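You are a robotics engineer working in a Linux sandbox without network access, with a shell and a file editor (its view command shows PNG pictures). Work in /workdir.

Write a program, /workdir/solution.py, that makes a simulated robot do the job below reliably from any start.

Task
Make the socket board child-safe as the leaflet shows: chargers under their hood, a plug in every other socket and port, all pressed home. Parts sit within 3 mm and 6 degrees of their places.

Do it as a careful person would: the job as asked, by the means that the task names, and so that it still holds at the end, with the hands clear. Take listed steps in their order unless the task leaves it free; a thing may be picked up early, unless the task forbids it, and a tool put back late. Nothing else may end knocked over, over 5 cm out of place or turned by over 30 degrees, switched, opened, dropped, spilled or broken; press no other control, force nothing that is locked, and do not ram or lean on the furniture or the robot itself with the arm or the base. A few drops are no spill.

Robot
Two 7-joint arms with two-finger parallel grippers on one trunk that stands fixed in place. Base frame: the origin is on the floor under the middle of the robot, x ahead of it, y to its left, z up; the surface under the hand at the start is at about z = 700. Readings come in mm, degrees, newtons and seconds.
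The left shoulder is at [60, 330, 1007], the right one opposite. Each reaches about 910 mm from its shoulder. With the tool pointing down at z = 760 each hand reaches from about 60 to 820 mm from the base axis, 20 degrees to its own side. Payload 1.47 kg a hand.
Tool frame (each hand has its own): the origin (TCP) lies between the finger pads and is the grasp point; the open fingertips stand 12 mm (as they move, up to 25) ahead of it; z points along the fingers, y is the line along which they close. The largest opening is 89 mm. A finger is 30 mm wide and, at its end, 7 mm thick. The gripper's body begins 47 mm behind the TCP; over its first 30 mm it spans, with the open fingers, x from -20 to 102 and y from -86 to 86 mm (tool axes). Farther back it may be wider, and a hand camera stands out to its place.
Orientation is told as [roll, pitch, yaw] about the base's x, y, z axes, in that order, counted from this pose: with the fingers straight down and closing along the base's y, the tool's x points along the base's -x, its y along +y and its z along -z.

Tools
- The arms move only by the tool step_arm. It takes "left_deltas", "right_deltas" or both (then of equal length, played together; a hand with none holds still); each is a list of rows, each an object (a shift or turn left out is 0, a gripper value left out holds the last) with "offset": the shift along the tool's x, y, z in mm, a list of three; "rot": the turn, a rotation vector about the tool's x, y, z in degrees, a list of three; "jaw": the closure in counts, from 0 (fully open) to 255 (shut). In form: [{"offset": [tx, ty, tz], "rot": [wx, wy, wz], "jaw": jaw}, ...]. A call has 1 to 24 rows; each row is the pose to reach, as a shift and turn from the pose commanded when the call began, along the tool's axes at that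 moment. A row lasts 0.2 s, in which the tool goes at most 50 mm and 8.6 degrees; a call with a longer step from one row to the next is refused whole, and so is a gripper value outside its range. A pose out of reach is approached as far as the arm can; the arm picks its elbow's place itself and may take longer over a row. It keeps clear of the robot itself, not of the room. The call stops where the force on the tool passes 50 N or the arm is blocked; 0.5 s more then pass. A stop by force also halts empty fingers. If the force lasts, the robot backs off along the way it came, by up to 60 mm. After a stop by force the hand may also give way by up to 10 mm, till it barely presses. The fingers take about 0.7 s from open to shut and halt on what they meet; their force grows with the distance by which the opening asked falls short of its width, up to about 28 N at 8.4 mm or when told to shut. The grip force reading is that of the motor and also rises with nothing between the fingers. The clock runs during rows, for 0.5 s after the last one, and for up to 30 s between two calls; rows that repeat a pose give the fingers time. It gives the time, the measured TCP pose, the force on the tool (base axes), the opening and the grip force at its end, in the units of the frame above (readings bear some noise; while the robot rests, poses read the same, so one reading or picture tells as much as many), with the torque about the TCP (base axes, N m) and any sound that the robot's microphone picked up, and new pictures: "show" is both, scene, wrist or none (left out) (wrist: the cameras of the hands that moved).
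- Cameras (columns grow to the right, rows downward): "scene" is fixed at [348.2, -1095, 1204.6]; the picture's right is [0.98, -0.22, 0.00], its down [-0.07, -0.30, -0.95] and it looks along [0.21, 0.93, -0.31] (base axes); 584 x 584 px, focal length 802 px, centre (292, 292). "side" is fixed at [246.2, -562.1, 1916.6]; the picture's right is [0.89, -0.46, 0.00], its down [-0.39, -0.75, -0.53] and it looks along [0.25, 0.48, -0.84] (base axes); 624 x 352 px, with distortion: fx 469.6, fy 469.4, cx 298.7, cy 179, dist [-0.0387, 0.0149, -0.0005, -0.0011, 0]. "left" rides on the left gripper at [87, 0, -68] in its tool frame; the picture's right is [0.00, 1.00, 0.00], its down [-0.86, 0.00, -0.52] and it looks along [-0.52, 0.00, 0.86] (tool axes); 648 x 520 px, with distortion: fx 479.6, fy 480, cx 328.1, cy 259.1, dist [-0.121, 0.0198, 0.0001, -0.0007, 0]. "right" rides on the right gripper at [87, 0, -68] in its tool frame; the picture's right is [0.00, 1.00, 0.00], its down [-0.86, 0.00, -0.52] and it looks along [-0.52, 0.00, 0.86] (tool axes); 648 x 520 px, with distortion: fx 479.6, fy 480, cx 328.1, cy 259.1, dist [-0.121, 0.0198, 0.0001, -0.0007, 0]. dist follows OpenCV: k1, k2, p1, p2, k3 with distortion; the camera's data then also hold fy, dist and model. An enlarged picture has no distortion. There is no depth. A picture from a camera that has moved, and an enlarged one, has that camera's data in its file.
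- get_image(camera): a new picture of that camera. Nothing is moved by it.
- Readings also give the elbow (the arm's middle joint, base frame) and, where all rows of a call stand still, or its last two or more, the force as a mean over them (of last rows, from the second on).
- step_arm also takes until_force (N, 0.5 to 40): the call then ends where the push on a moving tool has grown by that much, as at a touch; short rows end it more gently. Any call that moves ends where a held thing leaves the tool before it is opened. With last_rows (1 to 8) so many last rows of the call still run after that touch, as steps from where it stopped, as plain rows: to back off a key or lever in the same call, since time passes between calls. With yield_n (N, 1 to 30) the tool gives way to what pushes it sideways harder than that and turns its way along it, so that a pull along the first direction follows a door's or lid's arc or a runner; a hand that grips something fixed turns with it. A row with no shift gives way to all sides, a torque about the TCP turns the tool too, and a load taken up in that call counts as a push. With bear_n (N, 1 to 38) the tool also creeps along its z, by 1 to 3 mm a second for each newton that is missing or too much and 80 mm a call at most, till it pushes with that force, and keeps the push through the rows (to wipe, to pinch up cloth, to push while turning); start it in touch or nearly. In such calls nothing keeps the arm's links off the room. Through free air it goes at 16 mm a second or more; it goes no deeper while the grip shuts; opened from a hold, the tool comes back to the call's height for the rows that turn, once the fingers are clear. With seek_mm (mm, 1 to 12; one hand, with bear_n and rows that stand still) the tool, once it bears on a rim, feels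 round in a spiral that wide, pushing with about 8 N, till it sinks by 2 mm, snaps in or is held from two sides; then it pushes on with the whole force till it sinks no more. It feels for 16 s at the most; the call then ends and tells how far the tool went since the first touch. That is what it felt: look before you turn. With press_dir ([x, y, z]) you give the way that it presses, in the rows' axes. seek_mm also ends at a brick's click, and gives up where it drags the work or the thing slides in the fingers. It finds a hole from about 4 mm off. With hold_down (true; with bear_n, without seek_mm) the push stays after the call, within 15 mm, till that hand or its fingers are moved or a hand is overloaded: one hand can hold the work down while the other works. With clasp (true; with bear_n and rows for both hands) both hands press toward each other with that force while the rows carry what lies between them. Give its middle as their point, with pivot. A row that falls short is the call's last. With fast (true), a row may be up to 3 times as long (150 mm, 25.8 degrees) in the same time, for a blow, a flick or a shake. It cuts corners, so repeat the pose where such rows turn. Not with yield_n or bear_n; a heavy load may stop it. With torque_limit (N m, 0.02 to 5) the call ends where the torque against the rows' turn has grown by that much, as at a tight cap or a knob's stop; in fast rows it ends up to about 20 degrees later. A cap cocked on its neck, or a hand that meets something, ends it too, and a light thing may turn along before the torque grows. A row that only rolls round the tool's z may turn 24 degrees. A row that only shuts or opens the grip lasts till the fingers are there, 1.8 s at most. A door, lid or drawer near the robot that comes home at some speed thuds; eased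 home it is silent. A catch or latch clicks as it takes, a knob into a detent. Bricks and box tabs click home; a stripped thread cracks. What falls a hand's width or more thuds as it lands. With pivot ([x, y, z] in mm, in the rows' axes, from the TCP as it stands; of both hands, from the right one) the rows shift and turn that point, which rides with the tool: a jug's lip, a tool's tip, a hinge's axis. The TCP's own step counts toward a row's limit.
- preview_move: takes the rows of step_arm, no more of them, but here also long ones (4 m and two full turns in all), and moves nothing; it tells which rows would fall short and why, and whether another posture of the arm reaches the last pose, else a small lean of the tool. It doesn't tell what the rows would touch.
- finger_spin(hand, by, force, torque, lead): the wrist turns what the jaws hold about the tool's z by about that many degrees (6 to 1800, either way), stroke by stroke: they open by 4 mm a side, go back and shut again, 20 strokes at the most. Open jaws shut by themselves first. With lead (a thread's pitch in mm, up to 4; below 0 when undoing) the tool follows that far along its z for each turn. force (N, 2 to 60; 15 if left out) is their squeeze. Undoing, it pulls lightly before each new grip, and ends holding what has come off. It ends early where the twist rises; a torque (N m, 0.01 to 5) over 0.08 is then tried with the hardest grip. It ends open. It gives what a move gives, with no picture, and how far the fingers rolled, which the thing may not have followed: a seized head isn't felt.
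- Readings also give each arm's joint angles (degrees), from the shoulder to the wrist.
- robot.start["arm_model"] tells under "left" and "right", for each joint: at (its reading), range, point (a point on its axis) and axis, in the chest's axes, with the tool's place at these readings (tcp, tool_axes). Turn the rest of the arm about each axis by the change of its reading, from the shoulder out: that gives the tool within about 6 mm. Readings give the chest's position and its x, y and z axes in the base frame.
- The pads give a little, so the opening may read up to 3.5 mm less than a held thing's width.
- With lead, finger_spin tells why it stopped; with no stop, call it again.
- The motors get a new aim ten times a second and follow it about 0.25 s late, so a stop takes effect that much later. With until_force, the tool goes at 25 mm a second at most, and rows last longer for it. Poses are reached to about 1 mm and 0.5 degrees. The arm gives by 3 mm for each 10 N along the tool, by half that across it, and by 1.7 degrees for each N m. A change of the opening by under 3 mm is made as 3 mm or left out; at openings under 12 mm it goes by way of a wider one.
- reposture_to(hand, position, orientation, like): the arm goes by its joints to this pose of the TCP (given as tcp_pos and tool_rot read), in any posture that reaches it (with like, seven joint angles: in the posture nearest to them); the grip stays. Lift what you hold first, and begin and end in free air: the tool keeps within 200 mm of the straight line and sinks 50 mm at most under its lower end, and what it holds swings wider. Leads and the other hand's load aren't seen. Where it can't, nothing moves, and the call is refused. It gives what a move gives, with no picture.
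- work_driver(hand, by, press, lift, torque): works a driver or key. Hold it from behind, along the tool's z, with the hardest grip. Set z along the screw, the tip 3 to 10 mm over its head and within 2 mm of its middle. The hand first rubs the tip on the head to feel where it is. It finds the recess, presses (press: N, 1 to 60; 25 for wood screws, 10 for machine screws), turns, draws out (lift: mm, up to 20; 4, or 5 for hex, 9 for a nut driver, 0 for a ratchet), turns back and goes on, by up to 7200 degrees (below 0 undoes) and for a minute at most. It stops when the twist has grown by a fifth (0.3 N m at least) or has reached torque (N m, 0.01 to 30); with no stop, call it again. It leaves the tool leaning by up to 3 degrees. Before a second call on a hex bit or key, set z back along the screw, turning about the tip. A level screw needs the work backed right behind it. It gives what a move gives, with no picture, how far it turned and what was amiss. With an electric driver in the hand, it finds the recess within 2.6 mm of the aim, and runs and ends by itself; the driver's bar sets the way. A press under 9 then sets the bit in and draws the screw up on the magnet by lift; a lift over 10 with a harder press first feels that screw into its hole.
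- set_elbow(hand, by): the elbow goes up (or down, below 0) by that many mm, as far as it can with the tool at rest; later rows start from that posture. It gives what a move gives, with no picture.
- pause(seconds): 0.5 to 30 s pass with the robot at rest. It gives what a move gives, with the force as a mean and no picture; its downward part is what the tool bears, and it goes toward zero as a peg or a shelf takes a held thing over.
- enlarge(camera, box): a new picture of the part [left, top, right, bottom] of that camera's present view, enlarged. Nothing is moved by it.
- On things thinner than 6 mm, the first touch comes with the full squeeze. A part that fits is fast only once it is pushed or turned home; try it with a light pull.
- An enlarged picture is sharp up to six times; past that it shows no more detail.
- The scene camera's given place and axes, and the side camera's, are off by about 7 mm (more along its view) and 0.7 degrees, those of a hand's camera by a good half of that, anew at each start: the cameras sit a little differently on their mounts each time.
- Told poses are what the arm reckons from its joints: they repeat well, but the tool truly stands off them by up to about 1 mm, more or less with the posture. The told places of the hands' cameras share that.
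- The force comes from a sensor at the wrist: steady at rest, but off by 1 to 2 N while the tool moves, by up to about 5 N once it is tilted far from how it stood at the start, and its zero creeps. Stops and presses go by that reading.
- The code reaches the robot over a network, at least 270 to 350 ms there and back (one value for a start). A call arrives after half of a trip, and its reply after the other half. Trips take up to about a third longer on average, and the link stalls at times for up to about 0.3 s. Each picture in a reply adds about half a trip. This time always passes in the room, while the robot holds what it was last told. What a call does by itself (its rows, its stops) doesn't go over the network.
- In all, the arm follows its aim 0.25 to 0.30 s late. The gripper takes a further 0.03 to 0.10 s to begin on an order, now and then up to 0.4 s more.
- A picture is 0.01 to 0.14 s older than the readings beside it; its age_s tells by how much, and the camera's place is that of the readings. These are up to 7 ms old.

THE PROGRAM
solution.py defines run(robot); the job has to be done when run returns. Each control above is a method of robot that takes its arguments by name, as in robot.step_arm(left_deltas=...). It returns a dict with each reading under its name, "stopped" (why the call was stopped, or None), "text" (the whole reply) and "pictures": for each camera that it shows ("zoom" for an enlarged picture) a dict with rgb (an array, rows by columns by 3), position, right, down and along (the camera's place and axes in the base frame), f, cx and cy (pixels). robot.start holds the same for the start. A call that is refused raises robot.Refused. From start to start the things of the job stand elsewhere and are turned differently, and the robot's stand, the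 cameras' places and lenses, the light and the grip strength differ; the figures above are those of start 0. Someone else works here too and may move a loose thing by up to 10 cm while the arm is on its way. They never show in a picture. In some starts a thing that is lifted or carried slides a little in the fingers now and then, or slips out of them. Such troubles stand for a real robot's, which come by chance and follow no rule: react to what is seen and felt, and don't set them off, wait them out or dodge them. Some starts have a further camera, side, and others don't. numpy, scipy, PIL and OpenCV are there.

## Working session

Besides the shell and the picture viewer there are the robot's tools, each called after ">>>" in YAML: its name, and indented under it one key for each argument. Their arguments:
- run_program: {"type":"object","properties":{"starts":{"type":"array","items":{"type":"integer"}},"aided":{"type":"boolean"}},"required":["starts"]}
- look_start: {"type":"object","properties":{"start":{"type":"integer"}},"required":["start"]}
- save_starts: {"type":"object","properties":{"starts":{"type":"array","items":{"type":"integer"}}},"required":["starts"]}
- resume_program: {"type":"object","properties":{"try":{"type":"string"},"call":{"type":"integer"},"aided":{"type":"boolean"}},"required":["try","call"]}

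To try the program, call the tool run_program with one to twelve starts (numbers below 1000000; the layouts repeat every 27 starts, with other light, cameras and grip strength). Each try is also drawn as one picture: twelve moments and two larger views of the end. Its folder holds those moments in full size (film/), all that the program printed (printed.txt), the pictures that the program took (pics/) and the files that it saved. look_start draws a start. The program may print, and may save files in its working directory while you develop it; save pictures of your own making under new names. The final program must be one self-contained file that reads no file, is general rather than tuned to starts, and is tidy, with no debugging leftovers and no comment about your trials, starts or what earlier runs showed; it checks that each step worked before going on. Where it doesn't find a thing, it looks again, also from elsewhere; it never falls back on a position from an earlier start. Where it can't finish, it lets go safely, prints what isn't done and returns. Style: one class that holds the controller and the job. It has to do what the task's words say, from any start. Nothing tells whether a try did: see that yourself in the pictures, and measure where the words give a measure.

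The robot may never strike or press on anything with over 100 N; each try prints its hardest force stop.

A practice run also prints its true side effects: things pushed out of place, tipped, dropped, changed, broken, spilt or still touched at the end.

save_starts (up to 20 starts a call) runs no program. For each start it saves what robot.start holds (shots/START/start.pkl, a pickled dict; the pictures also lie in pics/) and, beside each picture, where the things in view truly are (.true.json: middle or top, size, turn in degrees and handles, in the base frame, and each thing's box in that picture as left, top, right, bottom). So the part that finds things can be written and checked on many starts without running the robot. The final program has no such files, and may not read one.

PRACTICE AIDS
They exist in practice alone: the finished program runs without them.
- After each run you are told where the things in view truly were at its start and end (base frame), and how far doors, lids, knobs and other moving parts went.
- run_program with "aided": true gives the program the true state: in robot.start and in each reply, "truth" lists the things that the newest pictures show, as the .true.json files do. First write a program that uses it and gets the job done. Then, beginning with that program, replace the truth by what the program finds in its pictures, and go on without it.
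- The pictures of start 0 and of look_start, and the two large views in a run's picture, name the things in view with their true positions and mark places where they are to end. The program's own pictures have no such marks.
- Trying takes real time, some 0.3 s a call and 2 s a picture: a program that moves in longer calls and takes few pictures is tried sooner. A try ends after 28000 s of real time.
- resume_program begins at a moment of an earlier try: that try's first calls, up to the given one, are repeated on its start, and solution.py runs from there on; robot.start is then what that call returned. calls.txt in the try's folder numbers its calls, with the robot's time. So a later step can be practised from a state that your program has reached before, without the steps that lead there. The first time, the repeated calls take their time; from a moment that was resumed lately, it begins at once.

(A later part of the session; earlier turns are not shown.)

```bash
cd /workdir; cat src/b_shapes.py; cat dev/build.py; cat dev/base.py; cat dev/mont.py
```

```text
# ---------------------------------------------------------------- the things of the job

def block(size, centre, corner=0.0, edge=0.0):
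    """A convex piece: a box with rounded upright corners and rounded rims."""
    half = np.array(size) / 2
    points = []
    for quarter, arc, rim, side in lattice(range(4), np.linspace(0, 90, 5), (0, 45, 90), (-1, 1)):
        heading, rim = np.radians(quarter * 90 + arc), np.radians(rim)
        middle = np.radians(quarter * 90 + 45)
        flat = np.sign([np.cos(middle), np.sin(middle)]) * (half[:2] - corner)
        flat += (corner - edge + edge * np.cos(rim)) * np.array([np.cos(heading), np.sin(heading)])
        points.append([*flat, side * (half[2] - edge + edge * np.sin(rim))])
    return SimpleNamespace(frame=pose(centre), half=half, round=corner, pin=False,
                           points=np.unique(np.round(points, 4), axis=0) + centre)


def blade(size, x, y, yaw=0.0, taper=(0.35, 0.8, 2.0)):
    """A convex piece: a flat pin with a tapered tip that hangs under the seating plane."""
    half = np.array(size) / 2
    frame = pose([x, y, -half[2]], about(2, yaw))
    shank = box_corners(-half + [0, 0, taper[2]], half)
    tip = box_corners(-half + [taper[0], taper[1], 0], half * [1, 1, -1] - [taper[0], taper[1], 0])
    return SimpleNamespace(frame=frame, half=half, round=0.0, pin=True, points=apply(frame, np.vstack([shank, tip])))


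def rectangle(x, y, z, width, height, corner, step=4.0):
    """Points and outward normals along the straight sides of a level, rounded rectangle."""
    half, points, normals = (width / 2, height / 2), [], []
    for axis, sign in itertools.product((0, 1), (-1, 1)):
        run = half[1 - axis] - corner
        for along in np.linspace(-run, run, max(3, int(2 * run / step) + 1)):
            point, normal = np.array([x, y, z], float), np.zeros(3)
            point[axis] += sign * half[axis]
            point[1 - axis] += along
            normal[axis] = sign
            points.append(point)
            normals.append(normal)
    return np.array(points), np.array(normals)


def resting_ways(pieces, middle):
    """The ways a part can lie on a level surface: its rotation, its height and how far it may rock."""
    points = np.vstack([piece.points for piece in pieces])
    ways = []
    for plane in np.unique(np.round(ConvexHull(points).equations, 3), axis=0):
        rotation = turn(swing(unit(plane[:3]), -UP))
        placed = (points - middle) @ rotation.T
        depth = -placed[:, 2].min()
        feet = cv2.convexHull(placed[placed[:, 2] < 0.25 - depth, :2].astype(np.float32))
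        margin = cv2.pointPolygonTest(feet, (0.0, 0.0), True) if len(feet) > 2 else -1.0
        if margin > 1.0:
            ways.append(SimpleNamespace(rotation=rotation, height=depth - (rotation @ middle)[2],
                                        rock=np.degrees(np.arctan2(margin, depth)), depth=depth))
    kept = []
    for way in sorted(ways, key=lambda way: (round(way.depth, 1), -way.rock)):
        if all(angle_between(way.rotation[2], other.rotation[2]) > 12 for other in kept):
            kept.append(way)
    return kept


def part(name, pieces, seats, grips, entry, press, keyed=False, mark=None, outline=None):
    """A kind of part. Its frame lies where it meets the board, with z up when it is seated.

    grips lists (piece, closing axis, whether it can be pressed home so); entry is the height at which it
    begins to engage, press the force that seats it.
    """
    volumes = [np.prod(piece.half) for piece in pieces]
    middle = np.average([piece.frame[:3, 3] for piece in pieces], axis=0, weights=volumes)
    points = np.vstack([piece.points for piece in pieces])
    return SimpleNamespace(name=name, pieces=pieces, seats=[pose(seat) for seat in seats], grips=grips, entry=entry,
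                           press=press, mark=mark, outline=outline, middle=middle, points=points,
                           radius=np.linalg.norm(points - middle, axis=1).max(), top=points[:, 2].max(),
                           twins=[pose()] if keyed else [pose(), pose(rotation=about(2, 180))],
                           ways=resting_ways(pieces, middle))


STRIP_Y, STRIP_SIZE, BOARD_HEIGHT, PAD_HEIGHT = 44.0, (399.0, 56.0), 42.0, 8.0

THREE_PIN = part(
    "three-pin plug",
    [block((24, 12, 14), (0, 0, 10), 2.0, 2.0), block((36, 36, 3), (0, 0, 1.5), 6.0, 1.0),
     blade((1.5, 6.3, 17), 0, 6.1), blade((1.5, 6.3, 17), -6.8, -6.15, -30), blade((1.5, 6.3, 17), 6.8, -6.15, 30)],
    seats=[(-160 + 56 * i, STRIP_Y, 0) for i in range(6)],
    grips=[(0, 1, True), (0, 0, True), (1, 0, False), (1, 1, False)], entry=17.0, press=23.0, keyed=True,
    mark=np.array([[-4.0, 9.0, 3.1], [4.0, 9.0, 3.1], [0.0, 16.0, 3.1]]))
TWO_PIN = part(
    "two-pin plug",
    [block((20, 12, 14), (0, 0, 10), 2.0, 2.0), block((30, 22, 3), (0, 0, 1.5), 6.0, 1.0),
     blade((1.5, 6.3, 16), -6.3, 0), blade((1.5, 6.3, 16), 6.3, 0)],
    seats=[(-40 + 42 * i, -STRIP_Y, 0) for i in range(3)],
    grips=[(0, 1, True), (0, 0, True), (1, 0, False), (1, 1, False)], entry=16.0, press=23.0)
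PORT_PLUG = part(
    "port plug",
    [block((13, 18, 15), (0, 0, 7.5), 2.0, 2.0), blade((4.5, 12, 9), 0, 0, taper=(0.5, 0.5, 1.0))],
    seats=[(88 + 30 * i, -STRIP_Y, 0) for i in range(4)],
    grips=[(0, 1, True), (0, 0, True), (0, 2, False)], entry=9.0, press=17.0)
CHARGER = part(
    "charger",
    [block((28, 34, 40), (0, 0, 20), 4.0, 4.0), blade((1.5, 6.3, 16), -6.3, 0), blade((1.5, 6.3, 16), 6.3, 0)],
    seats=[(-170 + 39 * i, -STRIP_Y, PAD_HEIGHT) for i in range(3)],
    grips=[(0, 1, True), (0, 0, True)], entry=16.0, press=23.0, outline=rectangle(0, 0, 40.1, 13, 5.6, 0.6, 1.5))
HOOD = part(
    "hood",
    [block((40, 12, 14), (0, 0, 61), 2.0, 2.0), block((128, 48, 54), (0, 0, 27), 0.5, 0.5)],
    seats=[(-132, -STRIP_Y, 0)],
    grips=[(0, 1, True), (0, 0, True), (1, 1, True), (1, 2, False)], entry=PAD_HEIGHT, press=28.0)
LEAFLET_ORDER = (THREE_PIN, TWO_PIN, PORT_PLUG, CHARGER, HOOD)

BOARD_PIECES = [block((*STRIP_SIZE, 30), (0, STRIP_Y, -15)), block((*STRIP_SIZE, 30), (0, -STRIP_Y, -15)),
                block((123, 43, PAD_HEIGHT), (-132, -STRIP_Y, PAD_HEIGHT / 2)), block((24, 26, 8), (172, STRIP_Y, 4)),
                block((432, 202, 22), (1, 11, -31)), block((50, 34, 30), (-122, 92, -15))]


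def board_lines():
    """The printed outlines round the sockets (dark or light lines) and the strips' rims (shade 0)."""
    printed = [(THREE_PIN, 39.7, 39.7, 8, -1), (TWO_PIN, 32.3, 26.7, 6, -1), (PORT_PLUG, 15.2, 22.8, 4, -1),
               (CHARGER, 32.2, 35.8, 7, 1)]
    runs = [(*rectangle(*seat[:3, 3], width, height, corner), shade)
            for kind, width, height, corner, shade in printed for seat in kind.seats]
    runs += [(*rectangle(0, y, 0, *STRIP_SIZE, 4, 7.0), 0) for y in (STRIP_Y, -STRIP_Y)]
    return SimpleNamespace(points=np.vstack([run[0] for run in runs]), normals=np.vstack([run[1] for run in runs]),
                           shade=np.concatenate([np.full(len(run[0]), run[2]) for run in runs]))


BOARD_LINES = board_lines()


import sys,glob
src=''.join(open(f).read() for f in sorted(glob.glob('/workdir/src/*.py')))
open('/workdir/dev/sol.py','w').write(src)
for h in sys.argv[1:]: src+='\n\n'+open('/workdir/dev/hook_%s.py'%h).read()
open('/workdir/solution.py','w').write(src)
print(len(src.splitlines()),'lines')
import numpy as np, cv2, pickle, time
from scipy.spatial.transform import Rotation as Rot
R0=np.diag([-1.,1,-1])
def rpy2R(r): return Rot.from_euler('xyz',r,degrees=True).as_matrix()@R0
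def R2rpy(R): return Rot.from_matrix(R@R0).as_euler('xyz',degrees=True)
class B:
    def __init__(s,robot):
        s.r=robot; s.last=robot.start; s.cmd={}
        for h in ('left','right'):
            s.cmd[h]=s.pose(h)
    def pose(s,h):
        return np.array(s.last[h+'_tcp_pos'],float), rpy2R(s.last[h+'_tool_rot'])
    def move(s,h,p,R=None,jaw=None,step=45,rstep=8,**kw):
        p=np.array(p,float)
        p0,Rr=s.cmd[h]
        if R is None: R=Rr
        rv=Rot.from_matrix(Rr.T@R).as_rotvec(degrees=True)
        n=int(max(1,np.ceil(np.linalg.norm(p-p0)/step),np.ceil(np.linalg.norm(rv)/rstep)))
        k=0
        while k<n:
            m=min(24,n-k)
            pa=p0+(p-p0)*k/n; Ra=Rr@Rot.from_rotvec(rv*k/n,degrees=True).as_matrix()
            rows=[]
            for i in range(1,m+1):
                row={'offset':(Ra.T@((p-p0)*i/n)).tolist(),'rot':(rv*i/n).tolist()}
                if jaw is not None: row['jaw']=int(jaw)
                rows.append(row)
            k+=m
            s.last=s.r.step_arm(**{h+'_deltas':rows},**kw)
            if s.last['stopped']:
                print('STOP',s.last['stopped']); s.cmd[h]=s.pose(h); return s.last
        s.cmd[h]=(p,R)
        return s.last
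    def save(s,name,pic):
        cv2.imwrite(name+'.png',pic['rgb'][:,:,::-1])
        pickle.dump(pic,open(name+'.pkl','wb'))
def proj(pic,P):
    P=np.atleast_2d(P)-pic['position']
    x=P@pic['right']/(P@pic['along']);y=P@pic['down']/(P@pic['along'])
    if 'dist' in pic:
        k1,k2=pic['dist'][:2]; r2=x*x+y*y; d=1+k1*r2+k2*r2*r2; x=x*d;y=y*d
    return np.c_[pic['f']*x+pic['cx'],pic.get('fy',pic['f'])*y+pic['cy']]
def zoomat(b,h,pic,P,name,half=54):
    u,v=proj(pic,P)[0]
    H,W=pic['rgb'].shape[:2]
    hv=half*H/W
    u=np.clip(u,half,W-half);v=np.clip(v,hv,H-hv)
    z=b.r.enlarge(camera=h,box=[int(u-half),int(v-hv),int(u+half),int(v+hv)])
    p=z['pictures']['zoom']; p['reading']={k:v for k,v in b.last.items() if k not in('pictures','truth')}
    b.save(name,p)
CAM_P=np.array([87,0,-68.]); _a=np.radians(31.2)
CAM_R=np.array([[0,1,0],[-np.cos(_a),0,-np.sin(_a)],[-np.sin(_a),0,np.cos(_a)]]).T
def Rz(d): return Rot.from_euler('z',d,degrees=True).as_matrix()
def viewpose(P,dist,yaw,pitch):
    R=Rz(yaw)@rpy2R([0,pitch,0])
    C=np.array(P)-R@CAM_R[:,2]*dist
    return C-R@CAM_P,R
def shot(b,h,name):
    b.last=b.r.step_arm(**{h+'_deltas':[{}]},show='wrist')
    p=b.last['pictures'][h]; p['reading']={k:v for k,v in b.last.items() if k not in('pictures','truth')}
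    b.save(name,p); return p
def rep(b,h,P,R):
    P=np.array(P,float)
    q=natural(h,P,R)
    b.last=b.r.reposture_to(hand=h,position=list(P),orientation=list(R2rpy(R)),like=list(q))
    b.cmd[h]=(P,R)
def tip(g): return -29.6+np.sqrt(55**2-(g/2-8.5)**2)
def jaw(b,h,g):
    j=255 if g<=0 else int(round(255*(1-g/88.8)))
    b.last=b.r.step_arm(**{h+'_deltas':[{'jaw':j}]})
    print('jaw',g,b.last[h+'_finger_gap'],b.last[h+'_grasp_force'])
def Tm(p,R):
    M=np.eye(4);M[:3,:3]=R;M[:3,3]=p;return M
def say(b,h,tag=''):
    r=b.last; print(tag,r['time_s'],r[h+'_tcp_pos'],r[h+'_tool_rot'],'F',r[h+'_wrist_force'],'T',r[h+'_ft_torque'],r[h+'_finger_gap'],r['stopped'],[ (k,v) for k,v in r.items() if not k.startswith(('left','right','chest','pict','text','truth','time','stopped'))])
import cv2,numpy as np,sys
def mont(files,cols,scale,out):
    ims=[cv2.imread(f) for f in files]
    ims=[cv2.resize(i,None,fx=scale,fy=scale,interpolation=cv2.INTER_AREA if scale<1 else cv2.INTER_CUBIC) for i in ims]
    h=max(i.shape[0] for i in ims);w=max(i.shape[1] for i in ims)
    rows=(len(ims)+cols-1)//cols
    M=np.zeros((rows*h,cols*w,3),np.uint8)
    for k,(i,f) in enumerate(zip(ims,files)):
        M[k//cols*h:k//cols*h+i.shape[0],k%cols*w:k%cols*w+i.shape[1]]=i
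        cv2.putText(M,f[-28:],(k%cols*w+3,k//cols*h+14),0,0.45,(0,255,255),1)
    cv2.imwrite(out,M)
if __name__=='__main__':
    mont(sys.argv[4:],int(sys.argv[2]),float(sys.argv[3]),sys.argv[1])
```

```bash
cd /workdir; ls runs/004_start0 runs/008_start0 runs/007_start0 runs/009_start7; ls shots/0 shots/0/pics 2>/dev/null; ls pics | head; cat dev/kin.py
```

```text
runs/004_start0:
calls.txt
film
film.png
hood.pkl
hood.png
leaf.pkl
leaf.png
leafz0.pkl
leafz0.png
leafz1.pkl
leafz1.png
leafz2.pkl
leafz2.png
leafz3.pkl
leafz3.png
leafz4.pkl
leafz4.png
lracks.pkl
lracks.png
pics
port.pkl
port.png
printed.txt
racks.pkl
racks.png
solution.py
three0.pkl
three0.png
three1.pkl
three1.png
three2.pkl
three2.png
three3.pkl
three3.png
two.pkl
two.png

runs/007_start0:
b00.pkl
b00.png
b01.pkl
b01.png
b02.pkl
b02.png
b03.pkl
b03.png
b04.pkl
b04.png
b04_0.pkl
b04_0.png
b04_1.pkl
b04_1.png
b04_2.pkl
b04_2.png
b04_3.pkl
b04_3.png
b04_4.pkl
b04_4.png
b04_5.pkl
b04_5.png
b05.pkl
b05.png
b07.pkl
b07.png
b08.pkl
b08.png
b09.pkl
b09.png
b10.pkl
b10.png
b11.pkl
b11.png
b11_0.pkl
b11_0.png
b11_1.pkl
b11_1.png
b11_2.pkl
b11_2.png
b11_3.pkl
b11_3.png
b11_4.pkl
b11_4.png
b11_5.pkl
b11_5.png
calls.txt
film
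film.png
pics
printed.txt
solution.py

runs/008_start0:
calls.txt
charger_hand.pkl
charger_hand.png
charger_handz.pkl
charger_handz.png
charger_hover.pkl
charger_hover.png
charger_hoverz.pkl
charger_hoverz.png
charger_in.pkl
charger_in.png
charger_side0.pkl
charger_side0.png
charger_side1.pkl
charger_side1.png
film
film.png
pics
port_hand.pkl
port_hand.png
port_handz.pkl
port_handz.png
port_hover.pkl
port_hover.png
port_hoverz.pkl
port_hoverz.png
port_in.pkl
port_in.png
port_side0.pkl
port_side0.png
port_side1.pkl
port_side1.png
printed.txt
solution.py
three2_hand.pkl
three2_hand.png
three2_handz.pkl
three2_handz.png
three2_hover.pkl
three2_hover.png
three2_hoverz.pkl
three2_hoverz.png
three2_in.pkl
three2_in.png
three2_side0.pkl
three2_side0.png
three2_side1.pkl
three2_side1.png
three_hand.pkl
three_hand.png
three_handz.pkl
three_handz.png
three_hover.pkl
three_hover.png
three_hoverz.pkl
three_hoverz.png
three_in.pkl
three_in.png
three_side0.pkl
three_side0.png
three_side1.pkl
three_side1.png
two_hand.pkl
two_hand.png
two_handz.pkl
two_handz.png
two_hover.pkl
two_hover.png
two_hoverz.pkl
two_hoverz.png
two_in.pkl
two_in.png
two_side0.pkl
two_side0.png
two_side1.pkl
two_side1.png

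runs/009_start7:
calls.txt
film
film.png
pics
printed.txt
solution.py
shots/0:
pics
start.pkl

shots/0/pics:
000_left.json
000_left.png
000_left.true.json
000_right.json
000_right.png
000_right.true.json
000_scene.json
000_scene.png
000_scene.true.json
000_side.json
000_side.png
000_side.true.json
import numpy as np
SH={'left':np.array([60,330,1007.]),'right':np.array([60,-330,1007.])}
SG={'left':np.array([-1,1,-1,1,-1,1,-1.]),'right':np.ones(7)}
LO=np.array([-175,-116,-175,-3,-175,-95,-175.]);HI=np.array([175,118,175,181,175,178,175.])
U=np.array([52.5,0,293]);F=np.array([-77.5,0,342.5]);H=np.array([-76,0,246.8]);T0=np.diag([-1.,-1,1])
def rz(a):
    c,s=np.cos(a),np.sin(a);o=np.zeros_like(c)
    return np.stack([c,-s,o,s,c,o,o,o,o+1],-1).reshape(np.shape(a)+(3,3))
def ry(a):
    c,s=np.cos(a),np.sin(a);o=np.zeros_like(c)
    return np.stack([c,o,s,o,o+1,o,-s,o,c],-1).reshape(np.shape(a)+(3,3))
def fk(h,q):
    q=np.radians(np.array(q)*SG[h])
    R=rz(q[0])@ry(q[1])@rz(q[2]);E=SH[h]+R@U
    R=R@ry(q[3]);W=E+R@F
    R=R@rz(q[4])@ry(q[5]);P=W+R@H
    return P,R@rz(q[6])@T0,E,W
def ik(h,p,R,margin=4):
    q7=np.radians(np.arange(-170,171,2.))
    R6=R@T0@rz(-q7);W=p-R6@H-SH[h];d=np.linalg.norm(W,axis=1)
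    c=(d*d-U@U-F@F)/(2*np.linalg.norm(U)*np.linalg.norm(F))
    q4=np.arctan2(U[0],U[2])-np.arctan2(F[0],F[2])+np.arccos(np.clip(c,-1,1))
    v=ry(-q4)@U+F; w=np.einsum('nji,nj->ni',R6,W)
    k=v[:,2]/np.hypot(w[:,0],w[:,2]); out=[]
    for s in (1,-1):
        q6=-np.arctan2(w[:,0],w[:,2])+s*np.arccos(np.clip(k,-1,1))
        x=np.einsum('nij,nj->ni',ry(q6),w)
        q5=np.arctan2(v[:,1],v[:,0])-np.arctan2(x[:,1],x[:,0])
        R3=R6@ry(-q6)@rz(-q5)@ry(-q4)
        E=R3@U
        for t in (1,-1):
            q2=t*np.arccos(np.clip(R3[:,2,2],-1,1));q1=np.arctan2(t*R3[:,1,2],t*R3[:,0,2]);q3=np.arctan2(t*R3[:,2,1],-t*R3[:,2,0])
            q=np.degrees(np.c_[q1,q2,q3,q4,q5,q6,q7])*SG[h];q=(q+180)%360-180
            ok=(abs(c)<1)&(abs(k)<1)&(q>LO+margin).all(1)&(q<HI-margin).all(1)
            out.append(np.c_[q,E+SH[h],d][ok])
    return np.vstack(out)
def natural(h,p,R):
    s=ik(h,p,R)
    if not len(s): return None
    c=(s[:,4]/40)**2+(s[:,2]/90)**2+(s[:,0]/120)**2+np.maximum(s[:,10]-630,0)/4+np.maximum(abs(s[:,6])-150,0)/20
    return s[np.argmin(c),:7]
```

View /workdir/start0/pics/000_side.png

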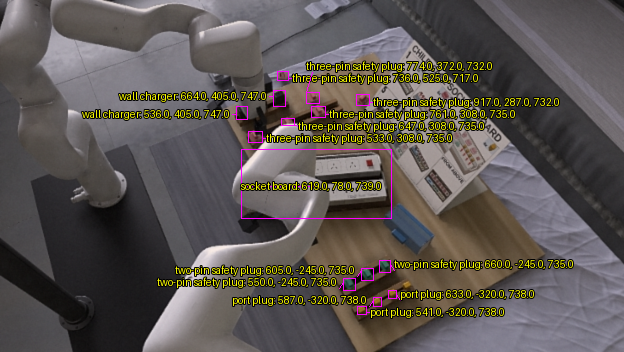

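View /workdir/start0/pics/000_scene.png

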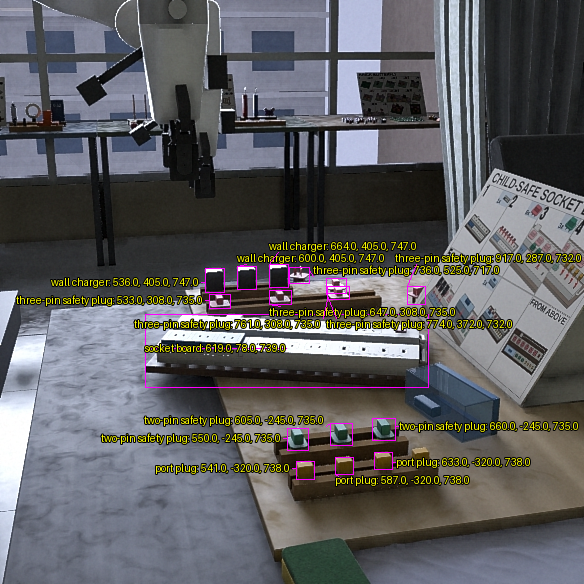

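```bash
cd /workdir; R=runs/004_start0; python dev/mont.py dev/m1.png 3 1 $R/hood.png $R/leaf.png $R/leafz4.png $R/lracks.png $R/racks.png $R/leafz3.png; R=runs/008_start0; python dev/mont.py dev/m2.png 3 1 $R/three_hand.png $R/three_hover.png $R/three_hoverz.png $R/charger_hoverz.png $R/two_hoverz.png $R/port_hoverz.png
```

```text
(no output)
```

View /workdir/dev/m1.png

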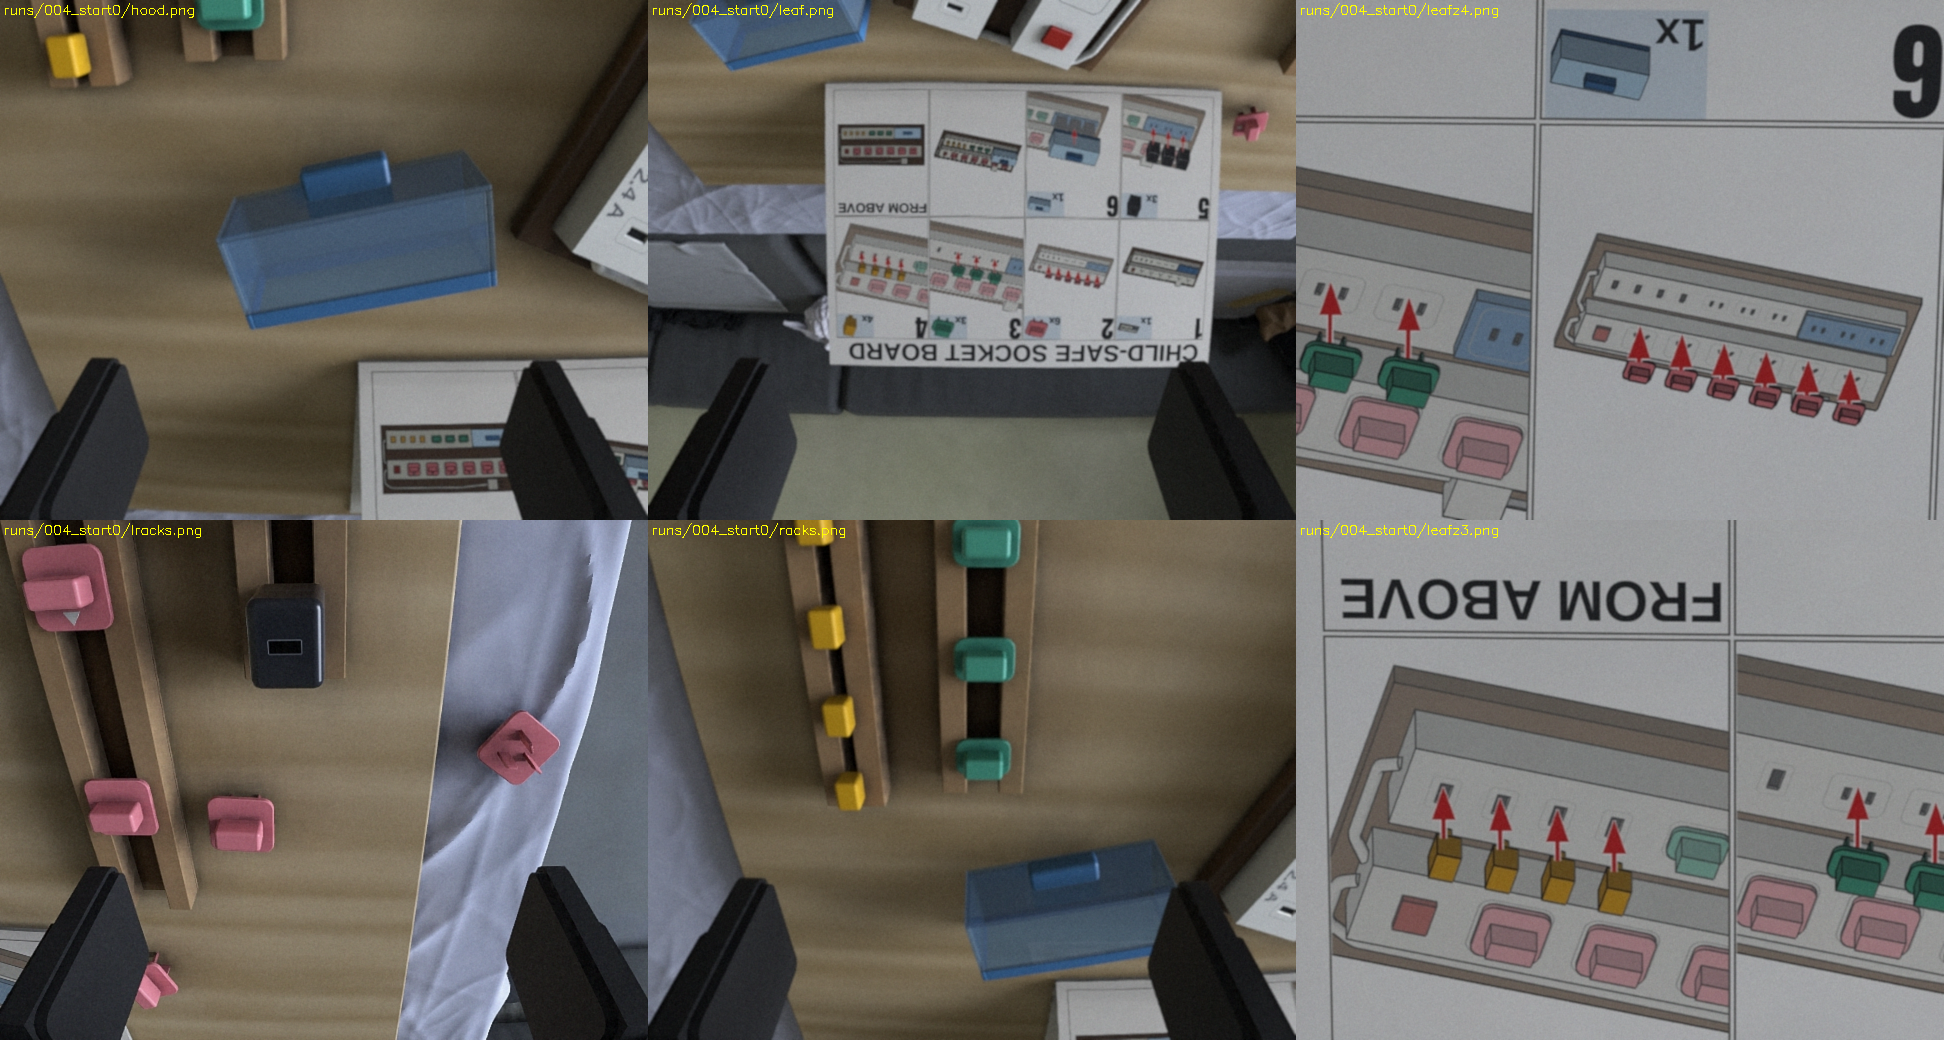

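View /workdir/dev/m2.png

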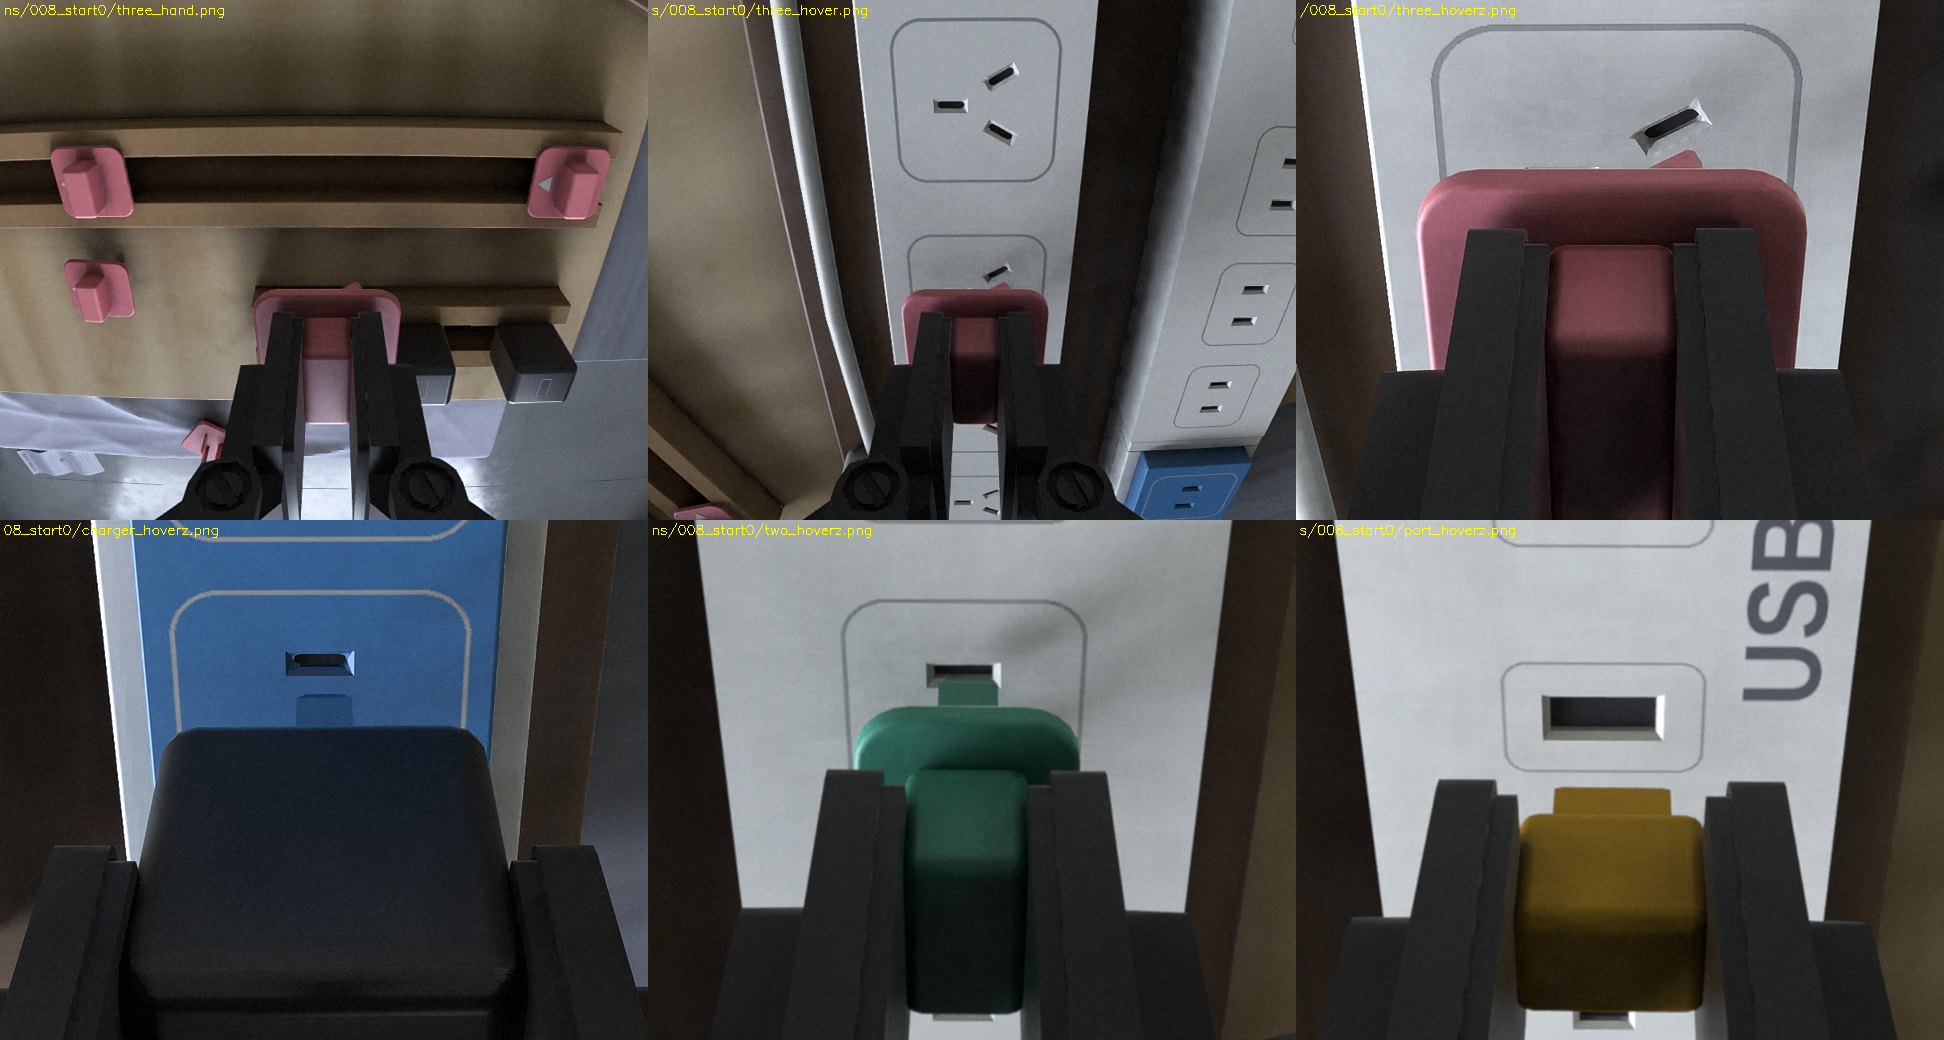

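```bash
cd /workdir; df -h /workdir | tail -1; ls -la runs/008_start0/pics | head -20; head -c 1500 runs/008_start0/calls.txt; echo; cat runs/008_start0/pics/$(ls runs/008_start0/pics | grep json | sed -n 6p); echo; python - <<'E'
import json,pickle
t=json.load(open('shots/0/pics/000_scene.true.json'))
print(type(t)); 
for x in (t if isinstance(t,list) else t.get('things',t)): print(x)
s=pickle.load(open('shots/0/start.pkl','rb'))
print({k:(v if k not in('pictures','arm_model','text') else '..') for k,v in s.items()})
print({k:v for k,v in s['pictures']['left'].items() if k!='rgb'})
E
```

```text
/dev/vda        252G  1.8G   80G   3% /
total 18556
drwxr-xr-x 2 agent agent   4096 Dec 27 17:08 .
drwxr-xr-x 4 agent agent   4096 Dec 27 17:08 ..
-rw-r--r-- 1 agent agent    273 Jan  1  1970 000_left.json
-rw-r--r-- 1 agent agent 530956 Jan  1  1970 000_left.png
-rw-r--r-- 1 agent agent    271 Jan  1  1970 000_right.json
-rw-r--r-- 1 agent agent 478625 Jan  1  1970 000_right.png
-rw-r--r-- 1 agent agent    196 Jan  1  1970 000_scene.json
-rw-r--r-- 1 agent agent 531598 Jan  1  1970 000_scene.png
-rw-r--r-- 1 agent agent    277 Jan  1  1970 000_side.json
-rw-r--r-- 1 agent agent 310407 Jan  1  1970 000_side.png
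-rw-r--r-- 1 agent agent    273 Jan  1  1970 009_left.json
-rw-r--r-- 1 agent agent 493332 Jan  1  1970 009_left.png
-rw-r--r-- 1 agent agent    192 Jan  1  1970 010_zoom.json
-rw-r--r-- 1 agent agent 479266 Jan  1  1970 010_zoom.png
-rw-r--r-- 1 agent agent    197 Jan  1  1970 012_zoom.json
-rw-r--r-- 1 agent agent 447942 Jan  1  1970 012_zoom.png
-rw-r--r-- 1 agent agent    196 Jan  1  1970 015_zoom.json
-rw-r--r-- 1 agent agent 441624 Jan  1  1970 015_zoom.png
-rw-r--r-- 1 agent agent    275 Jan  1  1970 019_left.json
1 2.9 s reposture_to
2 5.4 s reposture_to
3 7.1 s step_arm
4 8.7 s step_arm
5 9.9 s step_arm
6 11.4 s step_arm
7 12.5 s step_arm
8 13.0 s enlarge
9 15.4 s reposture_to
10 15.7 s enlarge
11 19.5 s reposture_to
12 19.8 s enlarge
13 21.7 s reposture_to
14 23.1 s step_arm
15 24.1 s step_arm
16 25.2 s step_arm
17 25.7 s enlarge
18 26.9 s step_arm
19 28.0 s step_arm
20 29.0 s step_arm
21 30.1 s step_arm
22 31.1 s step_arm
23 32.2 s step_arm
24 33.2 s step_arm
25 34.4 s step_arm
26 35.4 s step_arm
27 36.5 s step_arm
28 37.6 s step_arm
29 38.6 s step_arm
30 39.7 s step_arm
31 40.7 s step_arm
32 41.8 s step_arm
33 42.8 s step_arm
34 44.1 s step_arm
35 45.7 s step_arm
36 47.3 s step_arm
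37 50.3 s reposture_to
38 52.1 s reposture_to
39 53.4 s step_arm
40 54.8 s step_arm
41 56.3 s step_arm
42 57.7 s step_arm
43 58.8 s step_arm
44 59.3 s enlarge
45 61.7 s reposture_to
46 62.1 s enlarge
47 65.8 s reposture_to
48 66.1 s enlarge
49 67.8 s reposture_to
50 69.1 s step_arm
51 70.2 s step_arm
52 71.2 s step_arm
53 71.7 s enlarge
54 73.0 s step_arm
55 74.0 s step_arm
56 75.1 s step_arm
57 76.1 s step_arm
58 77.2 s step_arm
59 78.2 s step_arm
60 79.3 s step_arm
61 80.3 s step_arm
62 81.4 s step_arm
63 82.4 s step_arm
64 83.5 s step_arm
65 84.5 s step_arm
66 85.6 s step_arm
67 86.7 s step_arm
68 87.7 s step_arm
69 88.8 s step_arm
70 90.0 s step_arm
71 91.7 s step_arm
72 93.1 s step_arm
73 96.1 s reposture_to
74 98.1 s reposture_to
75 99.5 s step_arm
76 101.0 s step_arm
77 102.2 s step_arm
78 103.6 
{"position": [647.6, 221.8, 947.7], "right": [-1.0, -0.0028, -0.0029], "down": [-0.0039, 0.8547, 0.519], "along": [0.001, 0.519, -0.8547], "f": 1264.5, "cx": 318.4, "cy": 61.3, "age_s": 0.024}
<class 'dict'>
{'name': 'socket board', 'centre': [619.0, 78.0, 739.0], 'size': [430.0, 200.0, 50.0], 'yaw': -22.0, 'tilt': 0, 'foot_top_z': [712.0, 766.0], 'box': [145, 314, 428, 387]}
{'name': 'wall charger', 'centre': [536.0, 405.0, 747.0], 'size': [28.0, 34.0, 56.0], 'yaw': -90.0, 'tilt': 0, 'foot_top_z': [719.0, 775.0], 'box': [205, 268, 224, 292]}
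{'name': 'wall charger', 'centre': [600.0, 405.0, 747.0], 'size': [28.0, 34.0, 56.0], 'yaw': -90.0, 'tilt': 0, 'foot_top_z': [719.0, 775.0], 'box': [237, 266, 256, 289]}
{'name': 'wall charger', 'centre': [664.0, 405.0, 747.0], 'size': [28.0, 34.0, 56.0], 'yaw': -90.0, 'tilt': 0, 'foot_top_z': [719.0, 775.0], 'box': [269, 264, 288, 287]}
{'name': 'three-pin safety plug', 'centre': [533.0, 308.0, 735.0], 'size': [36.0, 36.0, 34.0], 'yaw': -90.0, 'tilt': 0, 'foot_top_z': [718.0, 752.0], 'box': [209, 294, 230, 308]}
{'name': 'three-pin safety plug', 'centre': [736.0, 525.0, 717.0], 'size': [36.0, 36.0, 34.0], 'yaw': 144.0, 'tilt': 180, 'foot_top_z': [700.0, 734.0], 'box': [289, 267, 309, 283]}
{'name': 'three-pin safety plug', 'centre': [647.0, 308.0, 735.0], 'size': [36.0, 36.0, 34.0], 'yaw': -90.0, 'tilt': 0, 'foot_top_z': [718.0, 752.0], 'box': [269, 290, 291, 304]}
{'name': 'three-pin safety plug', 'centre': [774.0, 372.0, 732.0], 'size': [36.0, 36.0, 34.0], 'yaw': -93.0, 'tilt': 0, 'foot_top_z': [715.0, 749.0], 'box': [326, 278, 346, 293]}
{'name': 'three-pin safety plug', 'centre': [761.0, 308.0, 735.0], 'size': [36.0, 36.0, 34.0], 'yaw': -90.0, 'tilt': 0, 'foot_top_z': [718.0, 752.0], 'box': [327, 286, 349, 299]}
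{'name': 'three-pin safety plug', 'centre': [917.0, 287.0, 732.0], 'size': [36.0, 36.0, 34.0], 'yaw': -160.0, 'tilt': 0, 'foot_top_z': [715.0, 749.0], 'box': [407, 286, 425, 304]}
{'name': 'two-pin safety plug', 'centre': [550.0, -245.0, 735.0], 'size': [30.0, 22.0, 33.0], 'yaw': -90.0, 'tilt': 0, 'foot_top_z': [719.0, 752.0], 'box': [287, 428, 308, 450]}
{'name': 'two-pin safety plug', 'centre': [605.0, -245.0, 735.0], 'size': [30.0, 22.0, 33.0], 'yaw': -90.0, 'tilt': 0, 'foot_top_z': [719.0, 752.0], 'box': [330, 423, 352, 445]}
{'name': 'two-pin safety plug', 'centre': [660.0, -245.0, 735.0], 'size': [30.0, 22.0, 33.0], 'yaw': -90.0, 'tilt': 0, 'foot_top_z': [719.0, 752.0], 'box': [372, 418, 395, 440]}
{'name': 'port plug', 'centre': [541.0, -320.0, 738.0], 'size': [13.0, 18.0, 24.0], 'yaw': -90.0, 'tilt': 0, 'foot_top_z': [726.0, 750.0], 'box': [296, 461, 314, 479]}
{'name': 'port plug', 'centre': [587.0, -320.0, 738.0], 'size': [13.0, 18.0, 24.0], 'yaw': -90.0, 'tilt': 0, 'foot_top_z': [726.0, 750.0], 'box': [335, 457, 353, 474]}
{'name': 'port plug', 'centre': [633.0, -320.0, 738.0], 'size': [13.0, 18.0, 24.0], 'yaw': -90.0, 'tilt': 0, 'foot_top_z': [726.0, 750.0], 'box': [374, 452, 392, 469]}
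{'stopped': None, 'text': '..', 'time_s': 0.0, 'left_tcp_pos': [493.6, 190.9, 980.1], 'left_tool_rot': [0.0, 0.0, 0.0], 'left_wrist_force': [0.0, 0.0, 0.0], 'left_ft_torque': [0.0, 0.0, 0.0], 'left_finger_gap': 88.8, 'left_grasp_force': 0.0, 'left_joint angles': [16.5, -3.2, 1.2, 118.3, 0.1, 64.8, -162.3], 'left_elbow': [94.0, 319.0, 1301.7], 'right_tcp_pos': [428.7, -173.6, 1070.1], 'right_tool_rot': [0.0, -0.1, 0.1], 'right_wrist_force': [0.0, 0.0, 0.0], 'right_ft_torque': [0.0, 0.0, 0.0], 'right_finger_gap': 88.8, 'right_grasp_force': 0.0, 'right_joint angles': [83.8, -25.8, -48.7, 115.1, -19.3, 82.9, -139.6], 'right_elbow': [89.2, -429.9, 1285.9], 'chest position': [-0.0, -0.2, 1007.1], 'chest axes': [[1.0, -0.0002, 0.0], [0.0002, 1.0, 0.0], [0.0, 0.0, 1.0]], 'pictures': '..', 'arm_model': '..'}
{'position': array([ 407.3,  191.5, 1048.2]), 'right': array([ 3.e-04,  1.e+00, -3.e-04]), 'down': array([ 8.559e-01, -1.000e-04,  5.172e-01]), 'along': array([ 5.172e-01, -4.000e-04, -8.559e-01]), 'f': 479.6, 'cx': 328.1, 'cy': 259.1, 'fy': 480.0, 'dist': array([-1.21e-01,  1.98e-02,  1.00e-04, -7.00e-04,  0.00e+00]), 'model': 'radial', 'age_s': 0.041}
```

```bash
cd /workdir; python dev/mont.py dev/m1.png 5 0.66 $(for i in 1 2 3 4 5 6 7 8 9 10 11 12 13 14 15; do echo shots/$i/pics/000_scene.png; done)
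```

```text
(no output)
```

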